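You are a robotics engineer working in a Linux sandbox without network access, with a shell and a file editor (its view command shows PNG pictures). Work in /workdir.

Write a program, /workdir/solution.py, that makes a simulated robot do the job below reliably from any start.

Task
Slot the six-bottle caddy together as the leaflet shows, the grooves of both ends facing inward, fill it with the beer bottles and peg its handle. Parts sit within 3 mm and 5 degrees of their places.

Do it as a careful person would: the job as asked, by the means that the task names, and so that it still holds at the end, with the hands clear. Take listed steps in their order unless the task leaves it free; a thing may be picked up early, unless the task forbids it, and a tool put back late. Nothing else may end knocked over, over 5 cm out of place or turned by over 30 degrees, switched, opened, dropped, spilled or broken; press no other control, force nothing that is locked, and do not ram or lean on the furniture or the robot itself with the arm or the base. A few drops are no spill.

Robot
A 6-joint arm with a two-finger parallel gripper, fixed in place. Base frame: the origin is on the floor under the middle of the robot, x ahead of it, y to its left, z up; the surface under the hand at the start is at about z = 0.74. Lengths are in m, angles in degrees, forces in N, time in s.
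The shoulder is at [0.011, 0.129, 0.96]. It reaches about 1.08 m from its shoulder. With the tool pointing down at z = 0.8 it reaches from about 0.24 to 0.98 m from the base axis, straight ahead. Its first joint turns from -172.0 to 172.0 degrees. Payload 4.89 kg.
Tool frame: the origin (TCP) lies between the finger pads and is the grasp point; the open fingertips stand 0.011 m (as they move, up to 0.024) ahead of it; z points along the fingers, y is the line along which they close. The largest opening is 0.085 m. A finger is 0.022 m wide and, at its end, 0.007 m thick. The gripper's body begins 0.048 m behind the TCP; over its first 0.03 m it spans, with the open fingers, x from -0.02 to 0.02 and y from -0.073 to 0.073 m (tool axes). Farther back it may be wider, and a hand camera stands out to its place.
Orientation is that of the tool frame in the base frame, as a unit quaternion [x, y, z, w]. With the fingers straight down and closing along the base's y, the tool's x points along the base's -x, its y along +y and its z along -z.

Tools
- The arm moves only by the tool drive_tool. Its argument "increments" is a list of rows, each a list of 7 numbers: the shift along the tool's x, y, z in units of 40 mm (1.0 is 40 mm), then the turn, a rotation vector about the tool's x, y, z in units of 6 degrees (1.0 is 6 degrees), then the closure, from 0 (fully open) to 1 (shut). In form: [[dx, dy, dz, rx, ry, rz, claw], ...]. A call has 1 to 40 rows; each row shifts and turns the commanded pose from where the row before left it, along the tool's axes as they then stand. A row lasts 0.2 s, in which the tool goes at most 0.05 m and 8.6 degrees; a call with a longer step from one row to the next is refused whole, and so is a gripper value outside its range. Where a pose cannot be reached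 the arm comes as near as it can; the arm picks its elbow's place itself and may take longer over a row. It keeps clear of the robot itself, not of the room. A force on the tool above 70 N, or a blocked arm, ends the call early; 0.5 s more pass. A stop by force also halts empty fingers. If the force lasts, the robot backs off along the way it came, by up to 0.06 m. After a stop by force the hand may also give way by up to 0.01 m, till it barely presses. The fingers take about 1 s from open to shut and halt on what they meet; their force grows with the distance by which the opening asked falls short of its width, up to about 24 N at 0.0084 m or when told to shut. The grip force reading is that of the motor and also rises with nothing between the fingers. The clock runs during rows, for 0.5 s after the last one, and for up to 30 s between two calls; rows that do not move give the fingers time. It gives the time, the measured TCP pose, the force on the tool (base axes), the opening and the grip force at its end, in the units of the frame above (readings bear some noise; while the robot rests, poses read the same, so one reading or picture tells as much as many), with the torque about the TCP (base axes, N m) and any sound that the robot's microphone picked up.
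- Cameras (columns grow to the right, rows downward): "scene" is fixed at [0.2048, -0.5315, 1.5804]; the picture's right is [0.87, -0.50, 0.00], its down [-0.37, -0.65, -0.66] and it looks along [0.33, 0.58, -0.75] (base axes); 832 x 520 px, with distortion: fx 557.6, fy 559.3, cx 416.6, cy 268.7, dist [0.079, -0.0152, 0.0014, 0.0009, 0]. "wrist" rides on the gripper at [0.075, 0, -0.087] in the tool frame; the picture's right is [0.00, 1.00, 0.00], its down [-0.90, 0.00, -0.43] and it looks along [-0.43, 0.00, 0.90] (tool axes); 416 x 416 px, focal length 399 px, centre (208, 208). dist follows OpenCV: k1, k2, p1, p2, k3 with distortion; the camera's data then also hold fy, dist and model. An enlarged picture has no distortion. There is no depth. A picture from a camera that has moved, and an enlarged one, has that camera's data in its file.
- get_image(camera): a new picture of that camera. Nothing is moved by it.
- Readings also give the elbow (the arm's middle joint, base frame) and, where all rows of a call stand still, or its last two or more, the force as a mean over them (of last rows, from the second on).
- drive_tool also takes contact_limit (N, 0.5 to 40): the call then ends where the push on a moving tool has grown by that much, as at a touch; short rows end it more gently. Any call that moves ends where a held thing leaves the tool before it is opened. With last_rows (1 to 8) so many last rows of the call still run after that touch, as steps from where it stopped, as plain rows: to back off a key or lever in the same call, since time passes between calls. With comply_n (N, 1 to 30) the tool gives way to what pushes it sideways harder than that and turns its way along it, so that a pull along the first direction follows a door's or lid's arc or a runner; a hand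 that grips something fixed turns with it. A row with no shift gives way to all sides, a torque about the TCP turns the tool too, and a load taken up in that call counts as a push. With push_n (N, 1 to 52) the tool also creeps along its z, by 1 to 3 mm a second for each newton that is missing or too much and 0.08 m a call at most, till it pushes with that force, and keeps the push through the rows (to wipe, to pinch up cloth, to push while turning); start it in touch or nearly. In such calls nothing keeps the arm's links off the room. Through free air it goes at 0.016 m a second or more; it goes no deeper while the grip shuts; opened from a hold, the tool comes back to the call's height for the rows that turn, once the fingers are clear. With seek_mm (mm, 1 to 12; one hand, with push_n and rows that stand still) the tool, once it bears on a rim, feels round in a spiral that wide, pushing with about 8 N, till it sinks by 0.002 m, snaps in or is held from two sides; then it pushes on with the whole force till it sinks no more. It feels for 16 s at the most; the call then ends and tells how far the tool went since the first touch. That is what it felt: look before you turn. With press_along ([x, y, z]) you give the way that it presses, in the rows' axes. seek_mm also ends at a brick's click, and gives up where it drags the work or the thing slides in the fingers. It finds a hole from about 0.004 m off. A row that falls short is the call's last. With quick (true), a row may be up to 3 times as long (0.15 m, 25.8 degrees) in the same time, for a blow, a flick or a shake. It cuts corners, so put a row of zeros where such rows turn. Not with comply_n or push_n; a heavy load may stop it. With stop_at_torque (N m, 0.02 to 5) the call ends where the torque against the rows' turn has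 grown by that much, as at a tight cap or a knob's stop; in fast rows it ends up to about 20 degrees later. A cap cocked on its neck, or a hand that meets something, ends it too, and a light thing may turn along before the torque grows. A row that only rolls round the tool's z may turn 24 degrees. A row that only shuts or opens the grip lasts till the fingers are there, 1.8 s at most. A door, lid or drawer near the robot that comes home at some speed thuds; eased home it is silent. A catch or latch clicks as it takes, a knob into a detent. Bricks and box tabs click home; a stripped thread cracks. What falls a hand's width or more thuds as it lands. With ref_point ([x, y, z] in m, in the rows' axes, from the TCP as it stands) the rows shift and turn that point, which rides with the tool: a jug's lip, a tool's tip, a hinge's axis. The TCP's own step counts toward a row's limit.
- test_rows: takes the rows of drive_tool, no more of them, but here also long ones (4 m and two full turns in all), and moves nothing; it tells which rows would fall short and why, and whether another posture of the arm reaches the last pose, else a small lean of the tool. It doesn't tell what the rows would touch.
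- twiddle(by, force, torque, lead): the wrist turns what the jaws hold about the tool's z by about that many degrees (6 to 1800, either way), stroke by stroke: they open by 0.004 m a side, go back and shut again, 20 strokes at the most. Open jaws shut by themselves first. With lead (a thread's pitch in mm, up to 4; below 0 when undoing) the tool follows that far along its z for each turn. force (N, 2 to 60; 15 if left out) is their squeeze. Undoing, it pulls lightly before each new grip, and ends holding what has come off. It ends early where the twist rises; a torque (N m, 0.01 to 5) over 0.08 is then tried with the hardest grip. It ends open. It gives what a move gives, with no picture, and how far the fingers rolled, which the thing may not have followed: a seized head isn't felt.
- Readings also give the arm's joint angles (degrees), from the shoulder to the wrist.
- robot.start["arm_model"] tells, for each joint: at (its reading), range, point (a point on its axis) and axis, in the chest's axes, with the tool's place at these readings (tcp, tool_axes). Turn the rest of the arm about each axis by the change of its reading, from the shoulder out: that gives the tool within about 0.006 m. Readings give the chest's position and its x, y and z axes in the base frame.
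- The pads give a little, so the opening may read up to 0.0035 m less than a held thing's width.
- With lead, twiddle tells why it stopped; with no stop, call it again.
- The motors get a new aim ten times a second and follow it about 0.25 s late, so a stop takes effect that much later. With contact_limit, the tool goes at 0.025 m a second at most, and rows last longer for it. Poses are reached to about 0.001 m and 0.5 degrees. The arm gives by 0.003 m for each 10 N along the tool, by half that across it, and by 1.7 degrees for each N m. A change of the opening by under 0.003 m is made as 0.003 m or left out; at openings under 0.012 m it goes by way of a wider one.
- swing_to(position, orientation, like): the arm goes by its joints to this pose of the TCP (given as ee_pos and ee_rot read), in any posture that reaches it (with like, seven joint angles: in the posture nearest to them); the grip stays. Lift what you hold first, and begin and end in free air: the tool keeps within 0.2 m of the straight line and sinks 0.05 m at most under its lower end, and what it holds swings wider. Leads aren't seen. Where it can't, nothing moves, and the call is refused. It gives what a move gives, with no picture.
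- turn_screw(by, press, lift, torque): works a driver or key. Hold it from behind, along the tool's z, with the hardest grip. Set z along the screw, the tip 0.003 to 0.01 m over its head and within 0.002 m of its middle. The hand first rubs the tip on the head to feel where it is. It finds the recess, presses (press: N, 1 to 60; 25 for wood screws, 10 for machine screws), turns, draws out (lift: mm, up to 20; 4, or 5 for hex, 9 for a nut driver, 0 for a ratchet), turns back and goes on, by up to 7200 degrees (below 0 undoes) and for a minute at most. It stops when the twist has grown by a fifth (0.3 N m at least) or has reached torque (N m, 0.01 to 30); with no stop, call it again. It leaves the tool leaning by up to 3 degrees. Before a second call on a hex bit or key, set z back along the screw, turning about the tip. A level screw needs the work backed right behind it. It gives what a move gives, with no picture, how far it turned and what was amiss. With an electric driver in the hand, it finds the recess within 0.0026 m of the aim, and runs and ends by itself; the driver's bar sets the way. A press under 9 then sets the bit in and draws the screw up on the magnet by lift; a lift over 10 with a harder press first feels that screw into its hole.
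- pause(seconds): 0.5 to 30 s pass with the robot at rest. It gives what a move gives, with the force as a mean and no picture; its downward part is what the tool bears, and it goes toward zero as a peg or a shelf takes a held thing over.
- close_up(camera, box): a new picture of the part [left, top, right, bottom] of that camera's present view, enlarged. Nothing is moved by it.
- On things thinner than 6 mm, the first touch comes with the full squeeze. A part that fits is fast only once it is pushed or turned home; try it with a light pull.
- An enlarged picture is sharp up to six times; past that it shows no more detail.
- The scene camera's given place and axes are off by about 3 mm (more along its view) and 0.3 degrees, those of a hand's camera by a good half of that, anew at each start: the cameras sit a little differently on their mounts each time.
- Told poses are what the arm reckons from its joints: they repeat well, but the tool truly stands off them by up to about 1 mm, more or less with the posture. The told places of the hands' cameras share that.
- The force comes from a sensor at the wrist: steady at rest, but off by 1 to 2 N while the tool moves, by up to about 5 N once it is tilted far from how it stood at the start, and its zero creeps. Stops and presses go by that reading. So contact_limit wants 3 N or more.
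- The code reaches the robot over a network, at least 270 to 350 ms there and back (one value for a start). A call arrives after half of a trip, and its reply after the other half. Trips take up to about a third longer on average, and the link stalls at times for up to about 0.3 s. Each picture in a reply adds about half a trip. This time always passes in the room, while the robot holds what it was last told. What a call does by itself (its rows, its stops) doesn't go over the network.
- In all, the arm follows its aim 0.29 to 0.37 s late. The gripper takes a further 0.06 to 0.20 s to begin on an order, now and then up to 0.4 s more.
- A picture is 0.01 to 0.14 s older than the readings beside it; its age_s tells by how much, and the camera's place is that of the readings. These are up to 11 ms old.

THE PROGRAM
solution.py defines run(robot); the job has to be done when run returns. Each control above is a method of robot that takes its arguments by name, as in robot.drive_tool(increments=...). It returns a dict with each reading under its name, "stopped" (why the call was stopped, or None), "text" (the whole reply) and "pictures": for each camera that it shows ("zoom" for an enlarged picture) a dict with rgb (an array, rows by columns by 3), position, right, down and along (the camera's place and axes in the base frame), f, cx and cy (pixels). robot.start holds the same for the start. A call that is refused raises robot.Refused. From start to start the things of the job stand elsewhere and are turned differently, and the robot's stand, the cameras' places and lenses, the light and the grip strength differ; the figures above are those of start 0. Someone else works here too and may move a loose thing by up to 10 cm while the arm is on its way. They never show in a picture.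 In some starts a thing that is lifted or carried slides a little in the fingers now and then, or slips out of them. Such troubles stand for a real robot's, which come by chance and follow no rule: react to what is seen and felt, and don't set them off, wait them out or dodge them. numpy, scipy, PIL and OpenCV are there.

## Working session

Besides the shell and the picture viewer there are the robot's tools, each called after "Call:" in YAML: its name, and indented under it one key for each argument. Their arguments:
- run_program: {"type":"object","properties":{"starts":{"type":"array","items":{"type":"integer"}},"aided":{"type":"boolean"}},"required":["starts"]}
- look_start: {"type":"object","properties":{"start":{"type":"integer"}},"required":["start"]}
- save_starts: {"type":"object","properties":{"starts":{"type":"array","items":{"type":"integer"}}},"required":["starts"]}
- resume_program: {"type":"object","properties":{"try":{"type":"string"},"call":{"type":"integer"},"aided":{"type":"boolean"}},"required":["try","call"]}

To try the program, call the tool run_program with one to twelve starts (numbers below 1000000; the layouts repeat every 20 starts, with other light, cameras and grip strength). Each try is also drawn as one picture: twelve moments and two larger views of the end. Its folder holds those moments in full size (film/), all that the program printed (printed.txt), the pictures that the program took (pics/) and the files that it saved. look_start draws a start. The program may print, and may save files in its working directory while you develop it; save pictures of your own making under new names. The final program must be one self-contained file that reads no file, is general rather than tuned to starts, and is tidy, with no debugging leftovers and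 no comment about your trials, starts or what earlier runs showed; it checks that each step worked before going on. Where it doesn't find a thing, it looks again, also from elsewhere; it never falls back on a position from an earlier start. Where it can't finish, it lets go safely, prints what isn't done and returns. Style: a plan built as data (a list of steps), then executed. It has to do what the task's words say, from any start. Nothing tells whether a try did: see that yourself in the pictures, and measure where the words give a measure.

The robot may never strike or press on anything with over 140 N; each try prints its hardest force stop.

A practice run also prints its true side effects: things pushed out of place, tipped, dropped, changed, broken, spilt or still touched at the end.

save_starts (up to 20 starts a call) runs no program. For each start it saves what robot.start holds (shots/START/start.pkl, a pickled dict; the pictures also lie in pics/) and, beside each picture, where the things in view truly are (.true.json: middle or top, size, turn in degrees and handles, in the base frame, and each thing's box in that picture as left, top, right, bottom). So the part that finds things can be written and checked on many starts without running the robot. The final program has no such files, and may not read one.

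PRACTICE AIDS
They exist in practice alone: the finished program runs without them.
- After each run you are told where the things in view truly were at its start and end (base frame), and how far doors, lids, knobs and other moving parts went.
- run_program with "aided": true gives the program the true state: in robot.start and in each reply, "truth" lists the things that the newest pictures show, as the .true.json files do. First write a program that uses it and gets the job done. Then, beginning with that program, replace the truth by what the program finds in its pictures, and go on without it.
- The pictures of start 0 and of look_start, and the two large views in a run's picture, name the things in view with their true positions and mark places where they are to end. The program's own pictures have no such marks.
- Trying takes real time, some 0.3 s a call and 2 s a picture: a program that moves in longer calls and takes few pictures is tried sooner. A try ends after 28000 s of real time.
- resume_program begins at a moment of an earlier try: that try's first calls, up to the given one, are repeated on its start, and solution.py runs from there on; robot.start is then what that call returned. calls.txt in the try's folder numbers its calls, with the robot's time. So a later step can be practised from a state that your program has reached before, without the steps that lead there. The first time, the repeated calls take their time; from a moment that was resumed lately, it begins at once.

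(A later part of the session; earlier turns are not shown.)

View /workdir/view/m1.png

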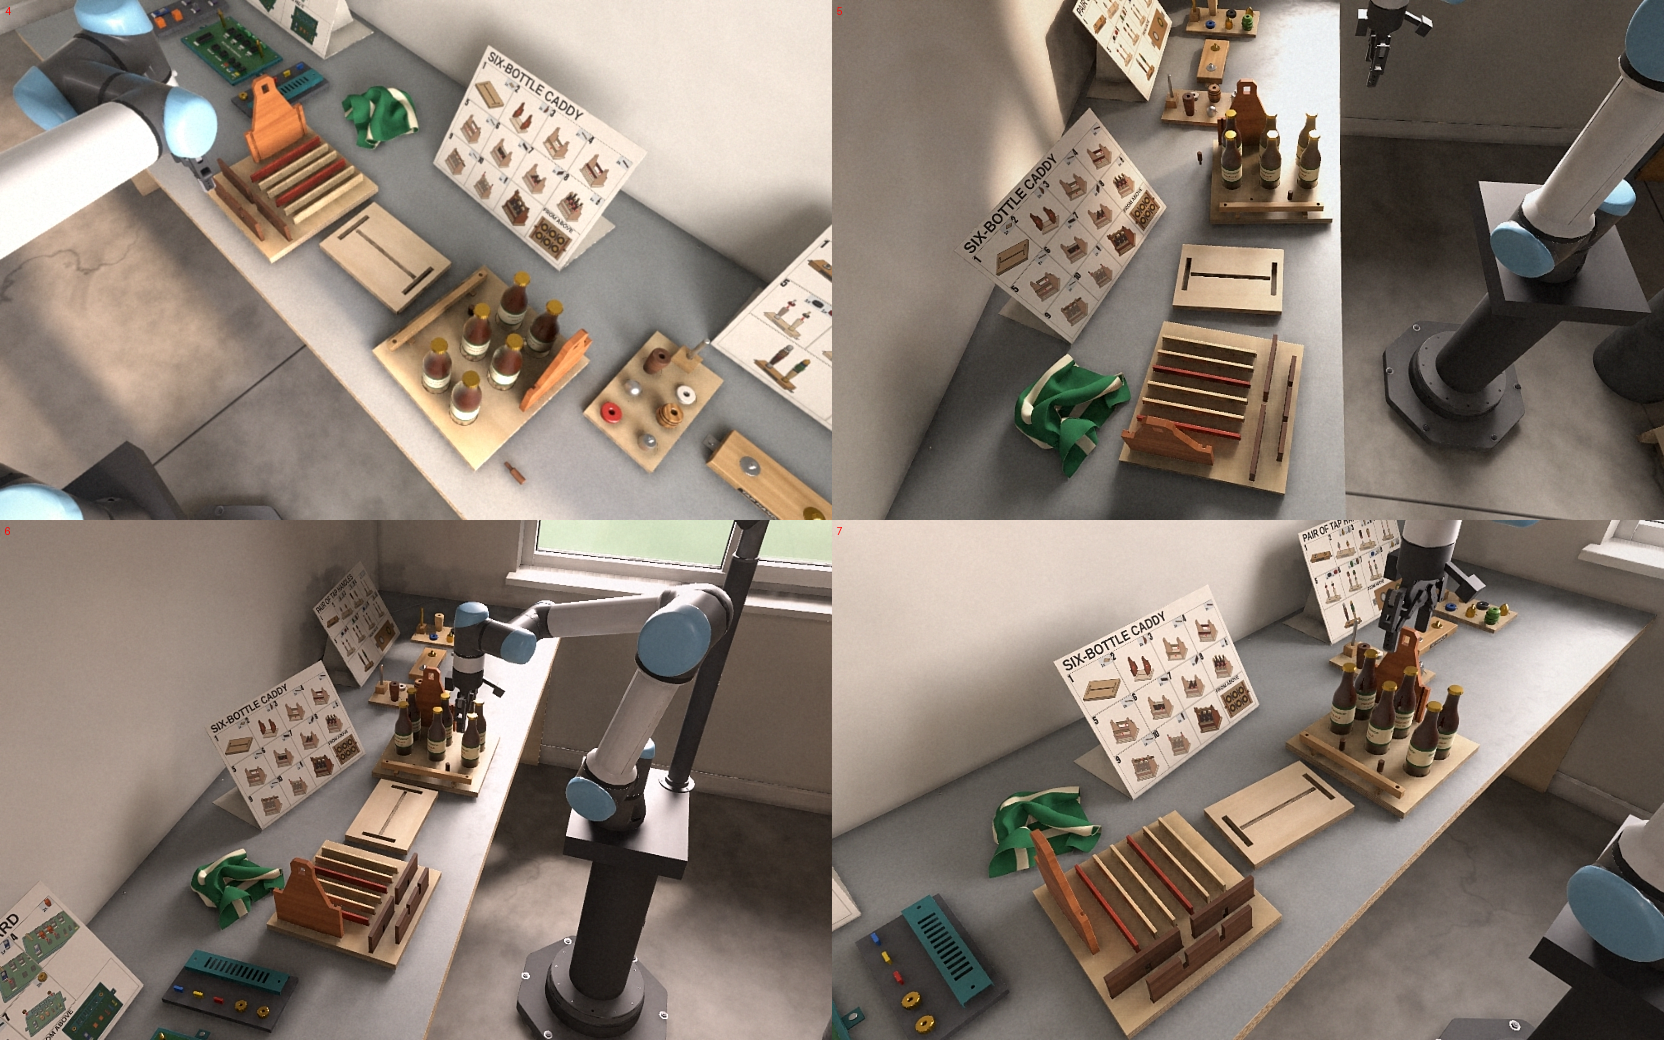

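View /workdir/view/m2.png

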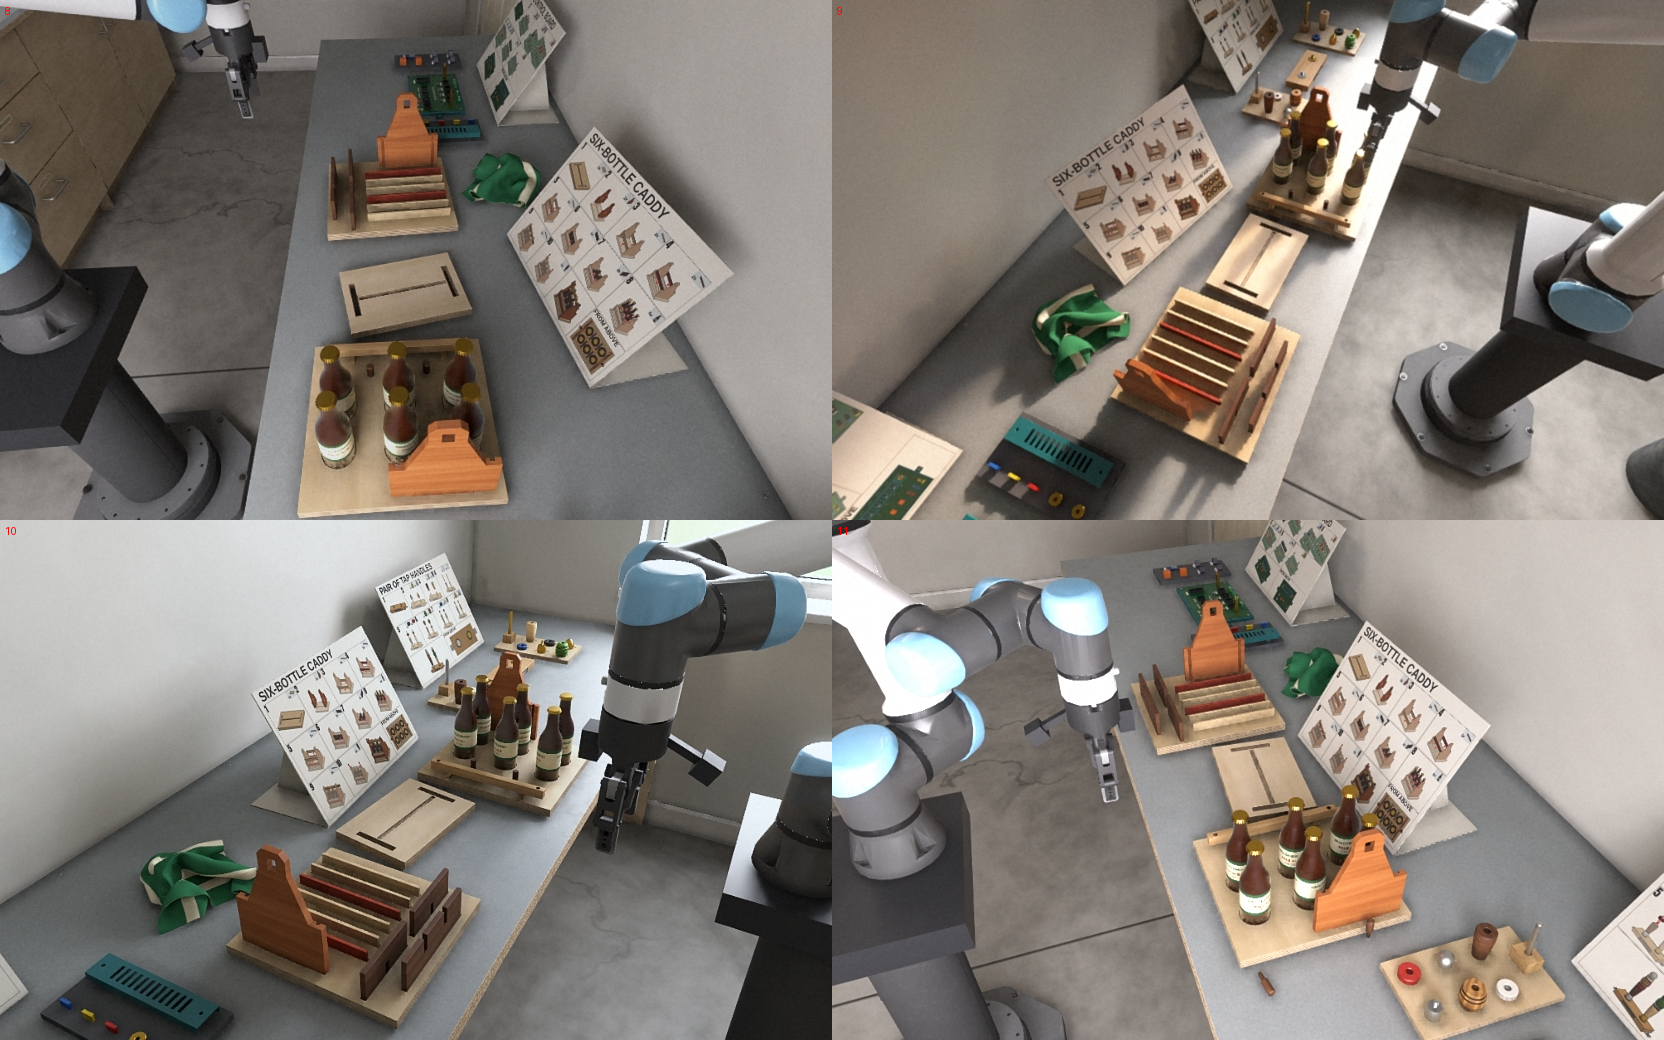

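View /workdir/view/m3.png

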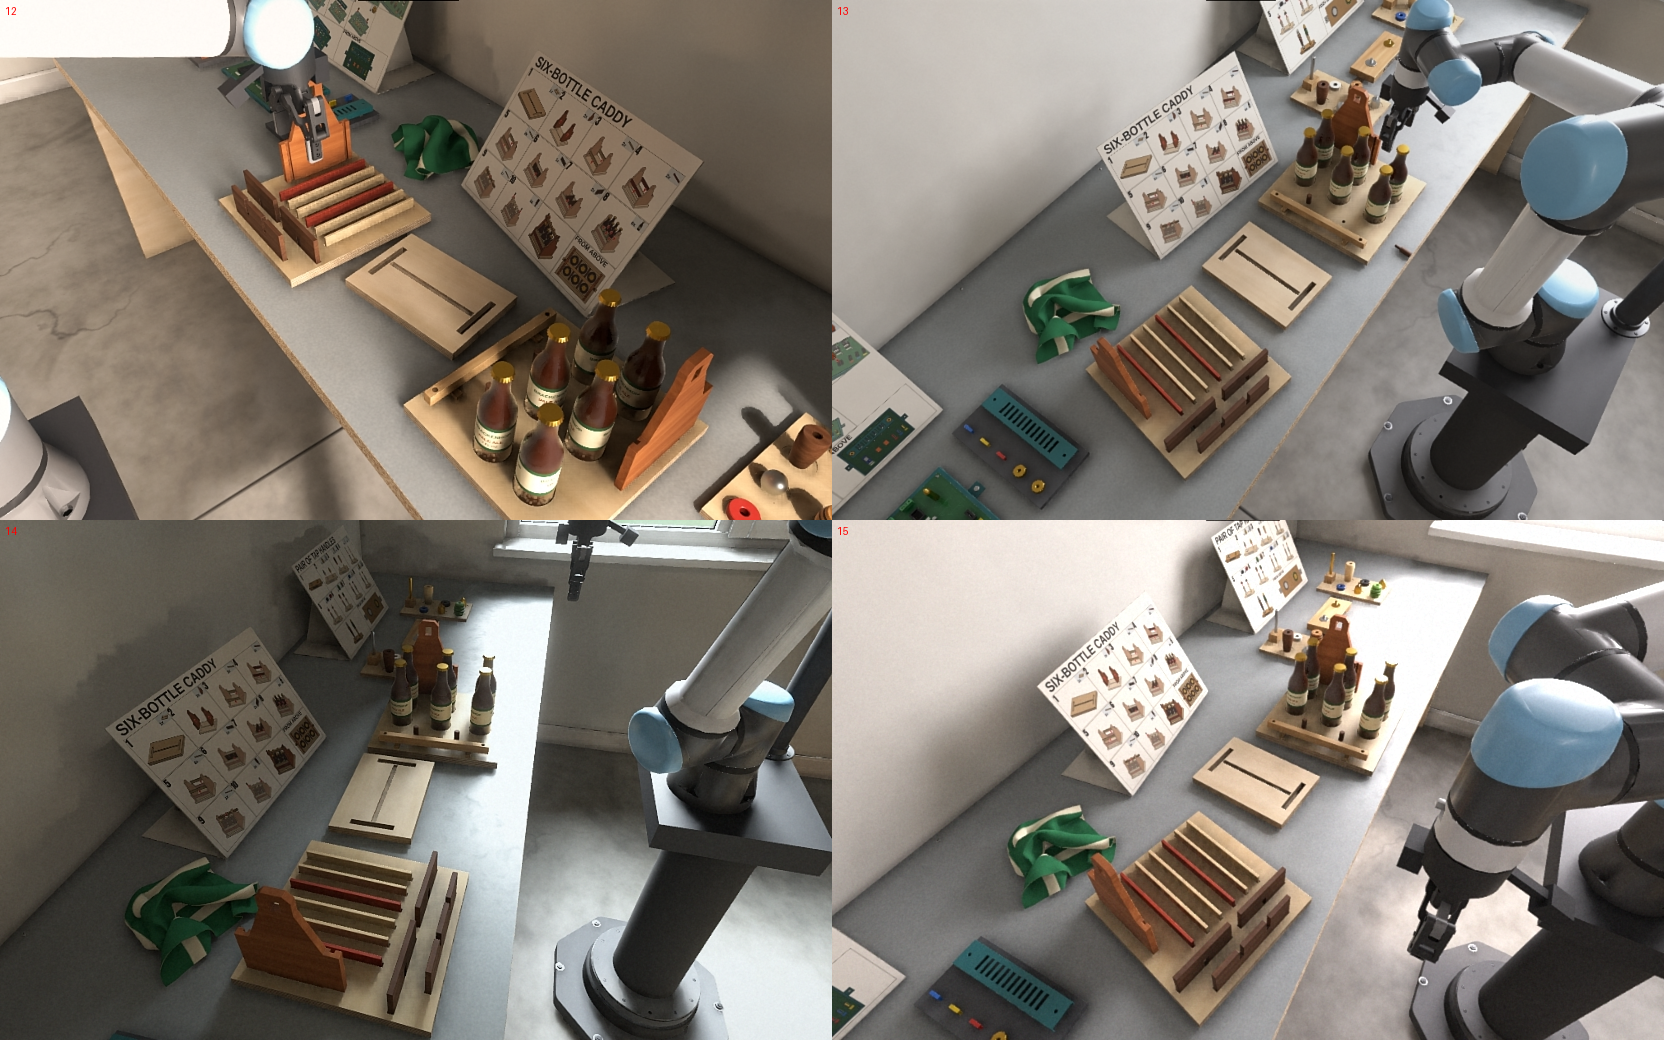

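```bash
mkdir -p /workdir/dev; cd /workdir; cat > dev/base.py <<'E'
import numpy as np, cv2, json, pickle
from scipy.spatial.transform import Rotation as Rot

def down(yaw=0.0, tilt=0.0):
    R0=np.diag([-1.,1.,-1.])
    return Rot.from_euler('z',yaw,degrees=True).as_matrix()@R0@Rot.from_euler('y',tilt,degrees=True).as_matrix()

class Arm:
    def __init__(s,robot):
        s.r=robot; s.last=robot.start; s.claw=0.0
        s.p=np.array(s.last['ee_pos']); s.R=Rot.from_quat(s.last['ee_rot']).as_matrix()
    def rows(s,p,R,step=0.04,ang=7):
        n=int(max(1,np.ceil(np.linalg.norm(p-s.p)/step),np.ceil(np.degrees(Rot.from_matrix(s.R.T@R).magnitude())/ang)))
        rv=Rot.from_matrix(s.R.T@R).as_rotvec()/n
        d=(p-s.p)/n; Rc=s.R.copy(); rows=[]
        for i in range(n):
            rows.append(list(Rc.T@d/0.04)+list(np.degrees(rv)/6)+[s.claw])
            Rc=Rc@Rot.from_rotvec(rv).as_matrix()
        return [[float(v) for v in r] for r in rows]
    def move(s,p,R=None,step=0.04,**kw):
        p=np.array(p,float); R=s.R if R is None else R
        rows=s.rows(p,R,step)
        for i in range(0,len(rows),40):
            s.last=s.r.drive_tool(increments=rows[i:i+40],**kw)
        s.p=np.array(s.last['ee_pos']); s.R=Rot.from_quat(s.last['ee_rot']).as_matrix()
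        print('move',np.round(p,4),'->',s.p,s.last['stopped'],s.last['contact_force'],list(s.last['pictures']),s.last['time'])
        return s.last
E
cat dev/base.py > solution.py; cat >> solution.py <<'E'
def run(robot):
    a=Arm(robot)
    print([m for m in dir(robot) if not m.startswith('_')])
    print(json.dumps(robot.start.get('truth')))
    r=robot.close_up(camera='scene',box=[480,50,740,310])
    print(r['text']); print({k:v for k,v in r['pictures']['zoom'].items() if k!='rgb'}, r['pictures']['zoom']['rgb'].shape)
    a.move([0.45,0.1,1.1],down(0))
    r=a.move([0.55,0.08,1.0],down(0,-35))
    print(r['text'])
    r=robot.get_image(camera='wrist')
    print(r['text'])
    r=robot.close_up(camera='wrist',box=[0,0,416,416])
    print(r['text']); print({k:v for k,v in r['pictures']['zoom'].items() if k!='rgb'}, r['pictures']['zoom']['rgb'].shape)
    r=a.move([0.55,0.08,1.0],down(0,35))
    r=robot.get_image(camera='wrist')
    for b in ([0,0,416,416],[0,0,208,208],[208,0,416,208],[0,150,208,358],[208,150,416,358]):
        r=robot.close_up(camera='wrist',box=b)
        print(r['text'])
E
```

```text
(no output)
```

Call:
run_program:
  starts: [0]
  aided: true

```text
start 0: the program ran to its end; ended at 13 s after 12 calls; force stops 0; side effects: none; picture: runs/003_start0/film.png
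truly, at the start (base frame, m): caddy floor middle [0.628, 0.085, 0.749], turned -153.0 degrees; caddy end middle [0.632, 0.508, 0.854], turned -90.0 degrees; handle peg middle [0.591, -0.368, 0.762], turned 30.0 degrees; caddy end middle [0.632, -0.336, 0.854], turned 90.0 degrees; maple slat middle [0.614, 0.424, 0.765], turned 0.0 degrees; maple slat middle [0.614, 0.322, 0.765], turned 0.0 degrees; red slat middle [0.614, 0.458, 0.765], turned 0.0 degrees; red slat middle [0.614, 0.356, 0.765], turned 0.0 degrees; maple slat middle [0.614, 0.288, 0.765], turned 0.0 degrees; maple slat middle [0.614, 0.39, 0.765], turned 0.0 degrees; long divider middle [0.435, 0.39, 0.784], turned -90.0 degrees; short divider middle [0.479, 0.463, 0.781], turned -90.0 degrees; short divider middle [0.479, 0.317, 0.781], turned -90.0 degrees; small beer bottle middle [0.472, -0.192, 0.837], turned -150.0 degrees; small beer bottle middle [0.572, -0.192, 0.837], turned -125.0 degrees; small beer bottle middle [0.672, -0.192, 0.837], turned -100.0 degrees
truly, at the end (base frame, m): caddy floor middle [0.628, 0.085, 0.749], turned -153.0 degrees; caddy end middle [0.632, 0.508, 0.854], turned -90.0 degrees; handle peg middle [0.591, -0.368, 0.762], turned 30.0 degrees; caddy end middle [0.632, -0.336, 0.854], turned 90.0 degrees; maple slat middle [0.614, 0.424, 0.765], turned 0.0 degrees; maple slat middle [0.614, 0.322, 0.765], turned 0.0 degrees; red slat middle [0.614, 0.458, 0.765], turned 0.0 degrees; red slat middle [0.614, 0.356, 0.765], turned 0.0 degrees; maple slat middle [0.614, 0.288, 0.765], turned 0.0 degrees; maple slat middle [0.614, 0.39, 0.765], turned 0.0 degrees; long divider middle [0.435, 0.39, 0.784], turned -90.0 degrees; short divider middle [0.479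, 0.463, 0.781], turned -90.0 degrees; short divider middle [0.479, 0.317, 0.781], turned -90.0 degrees; small beer bottle middle [0.472, -0.192, 0.837], turned -150.0 degrees; small beer bottle middle [0.572, -0.192, 0.837], turned -125.0 degrees; small beer bottle middle [0.672, -0.192, 0.837], turned -100.0 degrees
"centre": [0.614, 0.39, 0.765], "size": [0.201, 0.006, 0.028], "yaw": 0.0, "tilt": 0, "foot_top_z": [0.751, 0.779]}, {"name": "long divider", "centre": [0.435, 0.39, 0.784], "size": [0.186, 0.009, 0.066], "yaw": -90.0, "tilt": 0, "foot_top_z": [0.751, 0.817]}, {"name": "short divider", "centre": [0.479, 0.463, 0.781], "size": [0.123, 0.009, 0.06], "yaw": -90.0, "tilt": 0, "foot_top_z": [0.751, 0.811]}, {"name": "short divider", "centre": [0.479, 0.317, 0.781], "size": [0.123, 0.009, 0.06], "yaw": -90.0, "tilt": 0, "foot_top_z": [0.751, 0.811]}, {"name": "small beer bottle", "centre": [0.472, -0.192, 0.837], "size": [0.052, 0.052, 0.166], "yaw": -150.0, "tilt": 0, "foot_top_z": [0.754, 0.92]}, {"name": "small beer bottle", "centre": [0.572, -0.192, 0.837], "size": [0.052, 0.052, 0.166], "yaw": -125.0, "tilt": 0, "foot_top_z": [0.754, 0.92]}, {"name": "small beer bottle", "centre": [0.672, -0.192, 0.837], "size": [0.052, 0.052, 0.166], "yaw": -100.0, "tilt": 0, "foot_top_z": [0.754, 0.92]}]
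2.02 times; it has an f, cx and cy of its own
{'position': array([ 0.2048, -0.5315,  1.5804]), 'right': array([ 0.8671, -0.4981,  0.    ]), 'down': array([-0.3721, -0.6477, -0.6648]), 'along': array([ 0.3312,  0.5765, -0.747 ]), 'f': 1125.6, 'cx': 34.5, 'cy': 435.3, 'age_s': 0.019} (518, 832, 3)
move [0.45 0.1  1.1 ] -> [0.4501 0.0998 1.1001] None [0.2, 0.2, -0.2] [] 2.6
move [0.55 0.08 1.  ] -> [0.5504 0.0794 1.0008] None [-0.4, 1.2, 0.8] [] 4.8
time: 4.8
ee_pos: [0.5504, 0.0794, 1.0008]
ee_rot: [0.0, 0.953, -0.003, 0.302]
contact_force: [-0.4, 1.2, 0.8]
wrist_torque: [-0.21, 0.09, -0.11]
width: 0.0853
grip_force: 0.1
joint angles: [-8.9, -7.8, 0.0, 135.5, 162.5, 85.2, -7.3]
elbow: [0.0041, 0.0161, 1.381]
joints allow a turn about the tool's z of: [180.0, -160.0]
chest position: [-0.0002, 0.0001, 0.9601]
chest axes: [[1.0, 0.0, -0.0001], [0.0, 1.0, 0.0], [0.0001, 0.0, 1.0]]
taken
1.00 times; it has an f, cx and cy of its own
{'position': array([0.4378, 0.0806, 1.03  ]), 'right': array([ 9.0e-04,  1.0e+00, -4.7e-03]), 'down': array([0.4899, 0.0037, 0.8718]), 'along': array([ 0.8718, -0.0031, -0.4899]), 'f': 399.2, 'cx': 208.0, 'cy': 208.0, 'age_s': 0.048} (416, 416, 3)
move [0.55 0.08 1.  ] -> [0.5502 0.0805 0.9998] None [2.7, -2.0, -1.3] [] 9.2
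1.00 times; it has an f, cx and cy of its own
2.00 times; it has an f, cx and cy of its own
2.00 times; it has an f, cx and cy of its own
2.00 times; it has an f, cx and cy of its own
2.00 times; it has an f, cx and cy of its own
```

```bash
cd /workdir; ls runs/003_start0 runs/003_start0/pics; head -c 900 runs/003_start0/printed.txt; cat runs/003_start0/calls.txt
```

```text
runs/003_start0:
calls.txt
film
film.png
pics
printed.txt
solution.py

runs/003_start0/pics:
000_scene.json
000_scene.png
000_wrist.json
000_wrist.png
001_zoom.json
001_zoom.png
004_wrist.json
004_wrist.png
006_zoom.json
006_zoom.png
008_wrist.json
008_wrist.png
009_zoom.json
009_zoom.png
010_zoom.json
010_zoom.png
012_zoom.json
012_zoom.png
013_zoom.json
013_zoom.png
014_zoom.json
014_zoom.png
['Refused', 'start']
[{"name": "caddy floor", "centre": [0.628, 0.085, 0.749], "size": [0.246, 0.17, 0.018], "yaw": -153.0, "tilt": 0, "foot_top_z": [0.74, 0.758]}, {"name": "caddy end", "centre": [0.632, 0.508, 0.854], "size": [0.012, 0.158, 0.218], "yaw": -90.0, "tilt": 0, "foot_top_z": [0.745, 0.963]}, {"name": "handle peg", "centre": [0.591, -0.368, 0.762], "size": [0.013, 0.013, 0.044], "yaw": 30.0, "tilt": 0, "foot_top_z": [0.74, 0.783]}, {"name": "caddy end", "centre": [0.632, -0.336, 0.854], "size": [0.012, 0.158, 0.218], "yaw": 90.0, "tilt": 0, "foot_top_z": [0.745, 0.963]}, {"name": "maple slat", "centre": [0.614, 0.424, 0.765], "size": [0.201, 0.006, 0.028], "yaw": 0.0, "tilt": 0, "foot_top_z": [0.751, 0.779]}, {"name": "maple slat", "centre": [0.614, 0.322, 0.765], "size": [0.201, 0.006, 0.028], "yaw": 0.0, "tilt": 0, "foot_top_z": [0.751, 0.779]}, {"name": "red slat", "centr1 0.2 s close_up
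2 2.6 s drive_tool
3 4.8 s drive_tool
4 5.2 s get_image
5 5.8 s close_up
6 9.2 s drive_tool
7 9.5 s get_image
8 10.1 s close_up
9 10.6 s close_up
10 11.2 s close_up
11 11.8 s close_up
12 12.3 s close_up
```

View /workdir/runs/003_start0/film.png

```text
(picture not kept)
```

View /workdir/runs/003_start0/pics/001_zoom.png

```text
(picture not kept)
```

View /workdir/runs/003_start0/pics/004_wrist.png

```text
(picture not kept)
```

```bash
cd /workdir; cat >> dev/base.py <<'E'

CAMP=np.array([0.075,0,-0.087])
def proj(pic,P):
    P=np.atleast_2d(P)-pic['position']
    z=P@pic['along']
    return np.stack([pic['cx']+pic['f']*(P@pic['right'])/z, pic['cy']+pic['f']*(P@pic['down'])/z],-1)
def save(name,pic):
    cv2.imwrite(name+'.png',pic['rgb'][...,::-1])
    json.dump({k:(v.tolist() if hasattr(v,'tolist') else v) for k,v in pic.items() if k!='rgb'},open(name+'.json','w'))
def aim(a,target,dist,yaw,tilt):
    R=down(yaw,tilt)
    al=R@np.array([-0.428,0,0.9038]); dn=R@np.array([-0.9038,0,-0.428])
    d=al-0.15*dn; d/=np.linalg.norm(d)
    p=np.array(target)-d*dist-R@CAMP
    return p,R
def mosaic(robot,name,box=(0,0,416,416),n=2):
    l,t,r,b=box; w=(r-l)/n; h=(b-t)/n
    for i in range(n):
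        for j in range(n):
            z=robot.close_up(camera='wrist',box=[int(l+j*w),int(t+i*h),int(l+(j+1)*w),int(t+(i+1)*h)])['pictures']['zoom']
            save(f'{name}_{i}{j}',z)
E
cat dev/base.py > solution.py; cat >> solution.py <<'E'
def run(robot):
    a=Arm(robot)
    a.move([0.45,0.1,1.1],down(0))
    a.move([0.55,0.08,1.08],down(0,-35))
    pic=robot.get_image(camera='wrist')['pictures']['wrist']; save('leaf',pic)
    a.move([0.6,0.08,1.06],down(0,-35))
    a.move([0.62,0.08,1.0],down(0,-45))
    pic=robot.get_image(camera='wrist')['pictures']['wrist']; save('leaf2',pic)
    mosaic(robot,'leafm',(0,40,416,416),4)
E
```

```text
(no output)
```

Call:
run_program:
  starts: [0]
  aided: true

```text
start 0: the program ran to its end; ended at 17 s after 22 calls; force stops 0; side effects: none; picture: runs/004_start0/film.png
truly, at the start (base frame, m): caddy floor middle [0.628, 0.085, 0.749], turned -153.0 degrees; caddy end middle [0.632, 0.508, 0.854], turned -90.0 degrees; handle peg middle [0.591, -0.368, 0.762], turned 30.0 degrees; caddy end middle [0.632, -0.336, 0.854], turned 90.0 degrees; maple slat middle [0.614, 0.424, 0.765], turned 0.0 degrees; maple slat middle [0.614, 0.322, 0.765], turned 0.0 degrees; red slat middle [0.614, 0.458, 0.765], turned 0.0 degrees; red slat middle [0.614, 0.356, 0.765], turned 0.0 degrees; maple slat middle [0.614, 0.288, 0.765], turned 0.0 degrees; maple slat middle [0.614, 0.39, 0.765], turned 0.0 degrees; long divider middle [0.435, 0.39, 0.784], turned -90.0 degrees; short divider middle [0.479, 0.463, 0.781], turned -90.0 degrees; short divider middle [0.479, 0.317, 0.781], turned -90.0 degrees; small beer bottle middle [0.472, -0.192, 0.837], turned -150.0 degrees; small beer bottle middle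 [0.572, -0.192, 0.837], turned -125.0 degrees; small beer bottle middle [0.672, -0.192, 0.837], turned -100.0 degrees
truly, at the end (base frame, m): caddy floor middle [0.628, 0.085, 0.749], turned -153.0 degrees; caddy end middle [0.632, 0.508, 0.854], turned -90.0 degrees; handle peg middle [0.591, -0.368, 0.762], turned 30.0 degrees; caddy end middle [0.632, -0.336, 0.854], turned 90.0 degrees; maple slat middle [0.614, 0.424, 0.765], turned 0.0 degrees; maple slat middle [0.614, 0.322, 0.765], turned 0.0 degrees; red slat middle [0.614, 0.458, 0.765], turned 0.0 degrees; red slat middle [0.614, 0.356, 0.765], turned 0.0 degrees; maple slat middle [0.614, 0.288, 0.765], turned 0.0 degrees; maple slat middle [0.614, 0.39, 0.765], turned 0.0 degrees; small beer bottle middle [0.472, -0.192, 0.837], turned -150.0 degrees; small beer bottle middle [0.572, -0.192, 0.837], turned -125.0 degrees; small beer bottle middle [0.672, -0.192, 0.837], turned -100.0 degrees; small beer bottle middle [0.472, -0.268, 0.837], turned -75.0 degrees; small beer bottle middle [0.572, -0.268, 0.837], turned -50.0 degrees; small beer bottle middle [0.672, -0.268, 0.837], turned -25.0 degrees
move [0.45 0.1  1.1 ] -> [0.4502 0.0998 1.0999] None [0.5, -0.8, -0.3] [] 2.0
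move [0.55 0.08 1.08] -> [0.5499 0.0795 1.0806] None [-1.0, 1.3, 0.5] [] 4.2
move [0.6  0.08 1.06] -> [0.6004 0.0802 1.0598] None [-0.2, 1.2, 0.5] [] 6.1
move [0.62 0.08 1.  ] -> [0.6196 0.0799 1.0014] None [-0.6, 1.5, 1.7] [] 7.5
```

```bash
cd /workdir; ls runs/004_start0; python3 -c "
import cv2,numpy as np
M=np.vstack([np.hstack([cv2.imread(f'runs/004_start0/leafm_{i}{j}.png') for j in range(4)]) for i in range(4)])
cv2.imwrite('view/leaf.png',np.clip(M[::-1,::-1]*1.5,0,255).astype(np.uint8))
"
```

```text
calls.txt
film
film.png
leaf.json
leaf.png
leaf2.json
leaf2.png
leafm_00.json
leafm_00.png
leafm_01.json
leafm_01.png
leafm_02.json
leafm_02.png
leafm_03.json
leafm_03.png
leafm_10.json
leafm_10.png
leafm_11.json
leafm_11.png
leafm_12.json
leafm_12.png
leafm_13.json
leafm_13.png
leafm_20.json
leafm_20.png
leafm_21.json
leafm_21.png
leafm_22.json
leafm_22.png
leafm_23.json
leafm_23.png
leafm_30.json
leafm_30.png
leafm_31.json
leafm_31.png
leafm_32.json
leafm_32.png
leafm_33.json
leafm_33.png
pics
printed.txt
solution.py
```

View /workdir/view/leaf.png

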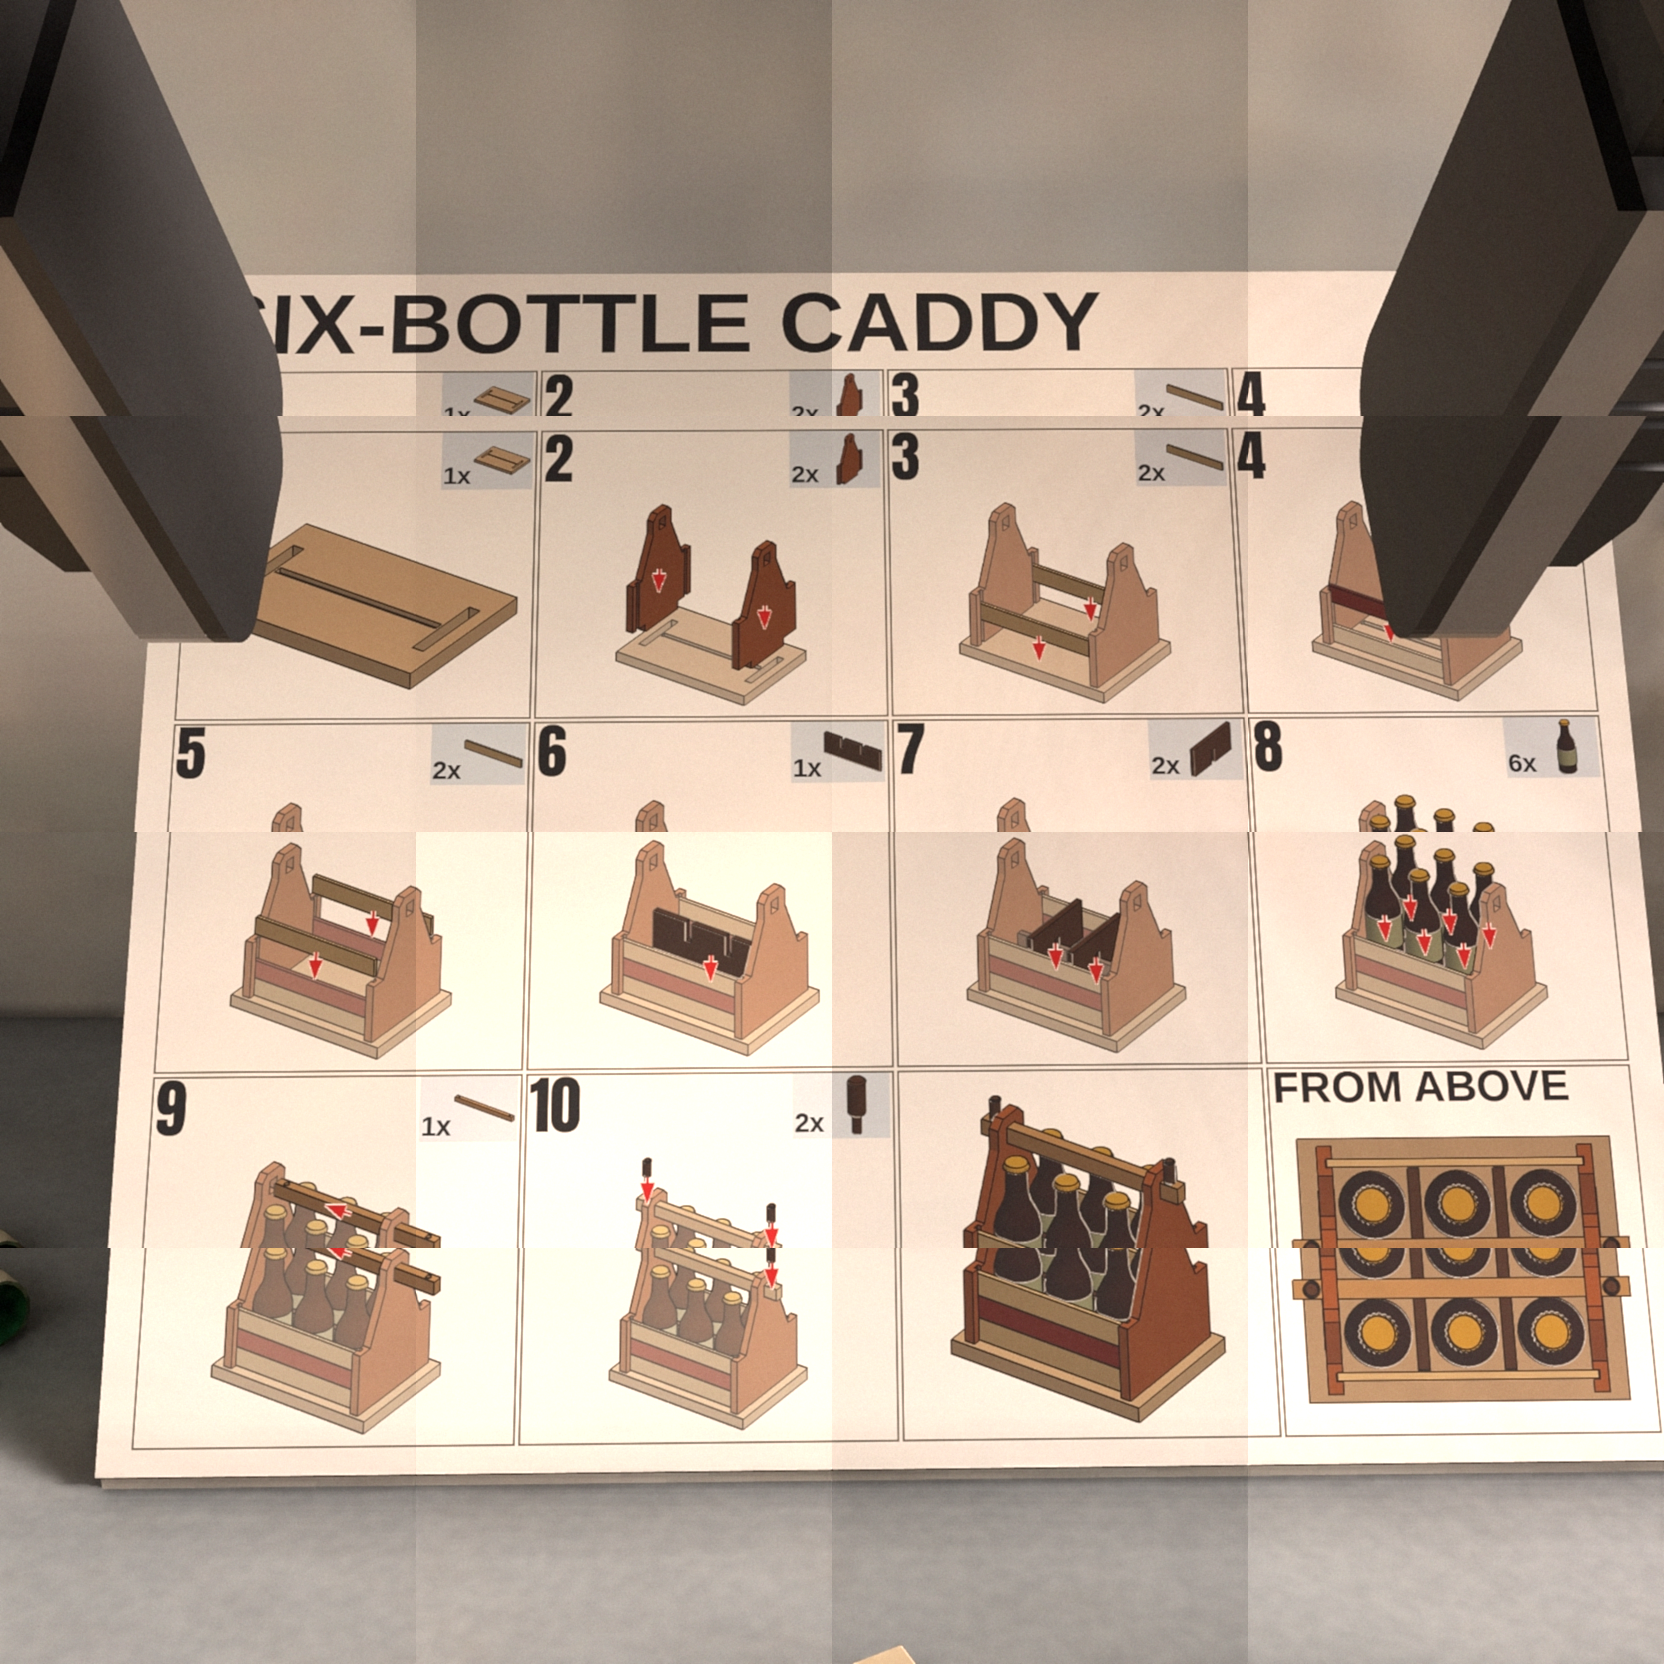

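```bash
cd /workdir; cat dev/base.py > solution.py; cat >> solution.py <<'E'
def run(robot):
    a=Arm(robot)
    def view(name,target,dist,yaw,tilt,n=3,box=(0,0,416,416)):
        p,R=aim(a,target,dist,yaw,tilt)
        a.move([a.p[0],a.p[1],1.1]); a.move([p[0],p[1],1.1],R); a.move(p,R)
        a.last=robot.drive_tool(increments=[[0,0,0,0,0,0,0]]*2)
        r=robot.get_image(camera='wrist')
        save(name,r['pictures']['wrist'])
        json.dump(r['truth'],open(name+'_truth.json','w'))
        mosaic(robot,name,box,n)
    view('floor',[0.628,0.085,0.758],0.36,0,20)
    view('endfront',[0.632,0.508,0.85],0.36,90,-40)
    view('endtop',[0.632,0.508,0.85],0.33,90,15)
    view('div',[0.46,0.39,0.78],0.36,0,-25)
    view('trayA',[0.58,0.39,0.78],0.45,0,20)
    view('trayB',[0.58,-0.22,0.78],0.45,0,20)
    view('handle',[0.572,-0.11,0.78],0.36,-90,-25)
    view('peg',[0.591,-0.368,0.76],0.30,-90,45)
E
```

```text
(no output)
```

Call:
run_program:
  starts: [0]
  aided: true

```text
start 0: the program ran to its end; ended at 111 s after 112 calls; force stops 0; side effects: none; picture: runs/005_start0/film.png
truly, at the start (base frame, m): caddy floor middle [0.628, 0.085, 0.749], turned -153.0 degrees; caddy end middle [0.632, 0.508, 0.854], turned -90.0 degrees; handle peg middle [0.591, -0.368, 0.762], turned 30.0 degrees; caddy end middle [0.632, -0.336, 0.854], turned 90.0 degrees; maple slat middle [0.614, 0.424, 0.765], turned 0.0 degrees; maple slat middle [0.614, 0.322, 0.765], turned 0.0 degrees; red slat middle [0.614, 0.458, 0.765], turned 0.0 degrees; red slat middle [0.614, 0.356, 0.765], turned 0.0 degrees; maple slat middle [0.614, 0.288, 0.765], turned 0.0 degrees; maple slat middle [0.614, 0.39, 0.765], turned 0.0 degrees; long divider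 middle [0.435, 0.39, 0.784], turned -90.0 degrees; short divider middle [0.479, 0.463, 0.781], turned -90.0 degrees; short divider middle [0.479, 0.317, 0.781], turned -90.0 degrees; small beer bottle middle [0.472, -0.192, 0.837], turned -150.0 degrees; small beer bottle middle [0.572, -0.192, 0.837], turned -125.0 degrees; small beer bottle middle [0.672, -0.192, 0.837], turned -100.0 degrees
truly, at the end (base frame, m): caddy floor middle [0.628, 0.085, 0.749], turned -153.0 degrees; caddy end middle [0.632, 0.508, 0.854], turned -90.0 degrees; handle peg middle [0.591, -0.368, 0.762], turned 30.0 degrees; caddy end middle [0.632, -0.336, 0.854], turned 90.0 degrees; maple slat middle [0.614, 0.424, 0.765], turned 0.0 degrees; maple slat middle [0.614, 0.322, 0.765], turned 0.0 degrees; red slat middle [0.614, 0.458, 0.765], turned 0.0 degrees; red slat middle [0.614, 0.356, 0.765], turned 0.0 degrees; maple slat middle [0.614, 0.288, 0.765], turned 0.0 degrees; maple slat middle [0.614, 0.39, 0.765], turned 0.0 degrees; long divider middle [0.435, 0.39, 0.784], turned -90.0 degrees; short divider middle [0.479, 0.463, 0.781], turned -90.0 degrees; short divider middle [0.479, 0.317, 0.781], turned -90.0 degrees; small beer bottle middle [0.472, -0.192, 0.837], turned -150.0 degrees; small beer bottle middle [0.572, -0.192, 0.837], turned -125.0 degrees; small beer bottle middle [0.672, -0.192, 0.837], turned -100.0 degrees
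move [0.4298 0.2838 1.1   ] -> [0.4298 0.2835 1.1   ] None [-0.4, -1.0, -1.2] [] 1.4
move [0.6888 0.085  1.1   ] -> [0.6883 0.0861 1.0999] None [1.4, -1.3, -0.7] [] 5.0
move [0.6888 0.085  1.01  ] -> [0.6892 0.0831 1.0097] None [1.4, -1.4, -0.6] [] 7.3
move [0.6892 0.0831 1.1   ] -> [0.6892 0.0832 1.0995] None [1.6, -1.6, -0.8] [] 15.9
move [0.632  0.3201 1.1   ] -> [0.6317 0.3204 1.1017] None [0.8, 0.3, 0.4] [] 19.9
move [0.632  0.3201 1.0286] -> [0.632  0.3199 1.0284] None [-0.4, 0.0, 0.3] [] 21.2
move [0.632  0.3199 1.1   ] -> [0.6315 0.32   1.1004] None [0.0, 0.0, 0.2] [] 29.7
move [0.632  0.5475 1.1   ] -> [0.6331 0.5429 1.101 ] None [0.2, -0.5, -0.3] [] 32.3
move [0.632  0.5475 1.0764] -> [0.6312 0.546  1.0749] None [0.4, -1.9, 0.2] [] 33.5
move [0.6312 0.546  1.1   ] -> [0.6312 0.544  1.0899] None [0.9, -1.1, -0.1] [] 41.7
move [0.3247 0.39   1.1   ] -> [0.3235 0.3907 1.101 ] None [-0.2, 0.6, 0.5] [] 45.5
move [0.3247 0.39   1.0012] -> [0.3246 0.3898 1.0006] None [-0.4, 1.2, 0.8] [] 47.1
move [0.3246 0.3898 1.1   ] -> [0.324  0.3896 1.1008] None [-0.9, 0.7, 0.3] [] 55.8
move [0.6458 0.39   1.1   ] -> [0.6458 0.3896 1.1007] None [1.7, -2.3, -0.3] [] 58.5
move [0.6458 0.39   1.1219] -> [0.6459 0.3897 1.1209] None [1.2, -1.5, -0.6] [] 59.7
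move [0.6459 0.3897 1.1   ] -> [0.646  0.3896 1.1014] None [1.5, -1.9, 0.0] [] 67.8
move [ 0.6458 -0.22    1.1   ] -> [ 0.6471 -0.2187  1.0996] None [0.4, -1.3, 0.1] [] 72.9
move [ 0.6458 -0.22    1.1219] -> [ 0.6458 -0.2207  1.1215] None [0.9, -1.5, -0.2] [] 74.9
move [ 0.6458 -0.2207  1.1   ] -> [ 0.645  -0.2203  1.1011] None [1.3, -1.9, 0.1] [] 83.2
move [0.572  0.0253 1.1   ] -> [0.5715 0.0243 1.1   ] None [1.8, -2.5, 0.6] [] 87.2
move [0.572  0.0253 1.0012] -> [0.5716 0.0254 1.0007] None [1.4, -1.7, 0.5] [] 88.9
move [0.5716 0.0254 1.1   ] -> [0.5717 0.0252 1.1003] None [0.9, -1.9, -0.5] [] 97.4
move [ 0.591  -0.5012  1.1   ] -> [ 0.589  -0.4628  1.1007] None [-0.1, -0.3, 0.7] [] 101.6
move [ 0.591  -0.5012  0.9099] -> [ 0.5902 -0.5012  0.9099] None [-0.6, 0.2, 0.0] [] 103.6
```

```bash
cd /workdir; cat > dev/util.py <<'E'
import cv2,json,numpy as np,glob
def load(n):
    p=json.load(open(n+'.json'))
    for k in('position','right','down','along'): p[k]=np.array(p[k])
    p['rgb']=cv2.imread(n+'.png')[...,::-1].copy()
    return p
def proj(pic,P):
    P=np.atleast_2d(P)-pic['position']
    z=P@pic['along']
    return np.stack([pic['cx']+pic['f']*(P@pic['right'])/z, pic['cy']+pic['f']*(P@pic['down'])/z],-1)
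def ortho(pics,o,u,v,su,sv,res=0.0002):
    o,u,v=map(np.array,(o,u,v))
    U,V=np.meshgrid(np.arange(su[0],su[1],res),np.arange(sv[1],sv[0],-res))
    P=o+U[...,None]*u+V[...,None]*v
    out=np.zeros(U.shape+(3,),np.uint8)
    for p in pics:
        q=proj(p,P.reshape(-1,3)).reshape(U.shape+(2,)).astype(np.float32)-0.5
        h,w=p['rgb'].shape[:2]
        m=(q[...,0]>=-0.5)&(q[...,0]<=w-.5)&(q[...,1]>=-0.5)&(q[...,1]<=h-.5)
        im=cv2.remap(p['rgb'],q[...,0],q[...,1],cv2.INTER_LINEAR,borderMode=cv2.BORDER_REPLICATE)
        out[m]=im[m]
    out=np.ascontiguousarray(out)
    for x in np.arange(np.ceil(su[0]*100),su[1]*100):
        c=int(round((x/100-su[0])/res)); cv2.line(out,(c,0),(c,12),(0,255,0),1); cv2.putText(out,str(int(x*10)),(c-10,24),0,0.35,(0,255,0),1)
        for y in np.arange(np.ceil(sv[0]*100),sv[1]*100):
            r=int(round((sv[1]-y/100)/res)); cv2.drawMarker(out,(c,r),(0,255,255),cv2.MARKER_CROSS,3,1)
    for y in np.arange(np.ceil(sv[0]*100),sv[1]*100):
        r=int(round((sv[1]-y/100)/res)); cv2.line(out,(0,r),(12,r),(0,255,0),1); cv2.putText(out,str(int(y*10)),(14,r+4),0,0.35,(0,255,0),1)
    return out
def tiles(n): return [load(f[:-4]) for f in sorted(glob.glob(n+'_[0-9][0-9].png'))]
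def stitch(n):
    t=tiles(n); k=int(round(len(t)**.5))
    return np.vstack([np.hstack([t[i*k+j]['rgb'] for j in range(k)]) for i in range(k)])
def write(n,im): cv2.imwrite(n,np.ascontiguousarray(im[...,::-1]))
E
python3 -c "
import sys; sys.path.insert(0,'dev')
from util import *
d='runs/005_start0/'
for n in 'floor endfront endtop div trayA trayB handle peg'.split():
    write(f'view/{n}.png',stitch(d+n)[::-1,::-1])
names=set()
for f in glob.glob(d+'*_truth.json'):
    for t in json.load(open(f)):
        names.add(json.dumps({k:v for k,v in t.items() if k!='box'}))
print('\n'.join(sorted(names)))
print(open(d+'floor_00.json').read());print(open(d+'floor_11.json').read());print(open(d+'floor.json').read())
"
```

```text
{"name": "caddy end", "centre": [0.632, -0.336, 0.854], "size": [0.012, 0.158, 0.218], "yaw": 90.0, "tilt": 0, "foot_top_z": [0.745, 0.963]}
{"name": "caddy end", "centre": [0.632, 0.508, 0.854], "size": [0.012, 0.158, 0.218], "yaw": -90.0, "tilt": 0, "foot_top_z": [0.745, 0.963]}
{"name": "caddy floor", "centre": [0.628, 0.085, 0.749], "size": [0.246, 0.17, 0.018], "yaw": -153.0, "tilt": 0, "foot_top_z": [0.74, 0.758]}
{"name": "handle peg", "centre": [0.591, -0.368, 0.762], "size": [0.013, 0.013, 0.044], "yaw": 30.0, "tilt": 0, "foot_top_z": [0.74, 0.783]}
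{"name": "handle peg", "centre": [0.622, -0.132, 0.766], "size": [0.013, 0.013, 0.044], "yaw": 90.0, "tilt": 0, "foot_top_z": [0.744, 0.788]}
{"name": "long divider", "centre": [0.435, 0.39, 0.784], "size": [0.186, 0.009, 0.066], "yaw": -90.0, "tilt": 0, "foot_top_z": [0.751, 0.817]}
{"name": "maple slat", "centre": [0.614, 0.288, 0.765], "size": [0.201, 0.006, 0.028], "yaw": 0.0, "tilt": 0, "foot_top_z": [0.751, 0.779]}
{"name": "maple slat", "centre": [0.614, 0.322, 0.765], "size": [0.201, 0.006, 0.028], "yaw": 0.0, "tilt": 0, "foot_top_z": [0.751, 0.779]}
{"name": "maple slat", "centre": [0.614, 0.39, 0.765], "size": [0.201, 0.006, 0.028], "yaw": 0.0, "tilt": 0, "foot_top_z": [0.751, 0.779]}
{"name": "maple slat", "centre": [0.614, 0.424, 0.765], "size": [0.201, 0.006, 0.028], "yaw": 0.0, "tilt": 0, "foot_top_z": [0.751, 0.779]}
{"name": "red slat", "centre": [0.614, 0.356, 0.765], "size": [0.201, 0.006, 0.028], "yaw": 0.0, "tilt": 0, "foot_top_z": [0.751, 0.779]}
{"name": "red slat", "centre": [0.614, 0.458, 0.765], "size": [0.201, 0.006, 0.028], "yaw": 0.0, "tilt": 0, "foot_top_z": [0.751, 0.779]}
{"name": "short divider", "centre": [0.479, 0.317, 0.781], "size": [0.123, 0.009, 0.06], "yaw": -90.0, "tilt": 0, "foot_top_z": [0.751, 0.811]}
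{"name": "short divider", "centre": [0.479, 0.463, 0.781], "size": [0.123, 0.009, 0.06], "yaw": -90.0, "tilt": 0, "foot_top_z": [0.751, 0.811]}
{"name": "small beer bottle", "centre": [0.472, -0.192, 0.837], "size": [0.052, 0.052, 0.166], "yaw": -150.0, "tilt": 0, "foot_top_z": [0.754, 0.92]}
{"name": "small beer bottle", "centre": [0.572, -0.192, 0.837], "size": [0.052, 0.052, 0.166], "yaw": -125.0, "tilt": 0, "foot_top_z": [0.754, 0.92]}
{"name": "small beer bottle", "centre": [0.672, -0.192, 0.837], "size": [0.052, 0.052, 0.166], "yaw": -100.0, "tilt": 0, "foot_top_z": [0.754, 0.92]}
{"position": [0.6477, 0.0843, 1.119], "right": [0.0047, 1.0, -0.0049], "down": [0.9955, -0.0043, 0.0945], "along": [0.0945, -0.0053, -0.9955], "f": 1203.4, "cx": 627.0, "cy": 627.0, "age_s": 0.022}
{"position": [0.6477, 0.0843, 1.119], "right": [0.0047, 1.0, -0.0049], "down": [0.9955, -0.0043, 0.0945], "along": [0.0945, -0.0053, -0.9955], "f": 1194.7, "cx": 209.5, "cy": 209.5, "age_s": 0.049}
{"position": [0.6477, 0.0843, 1.119], "right": [0.0048, 1.0, -0.0049], "down": [0.9955, -0.0044, 0.0945], "along": [0.0945, -0.0054, -0.9955], "f": 399.2, "cx": 208.0, "cy": 208.0, "age_s": 0.044}
```

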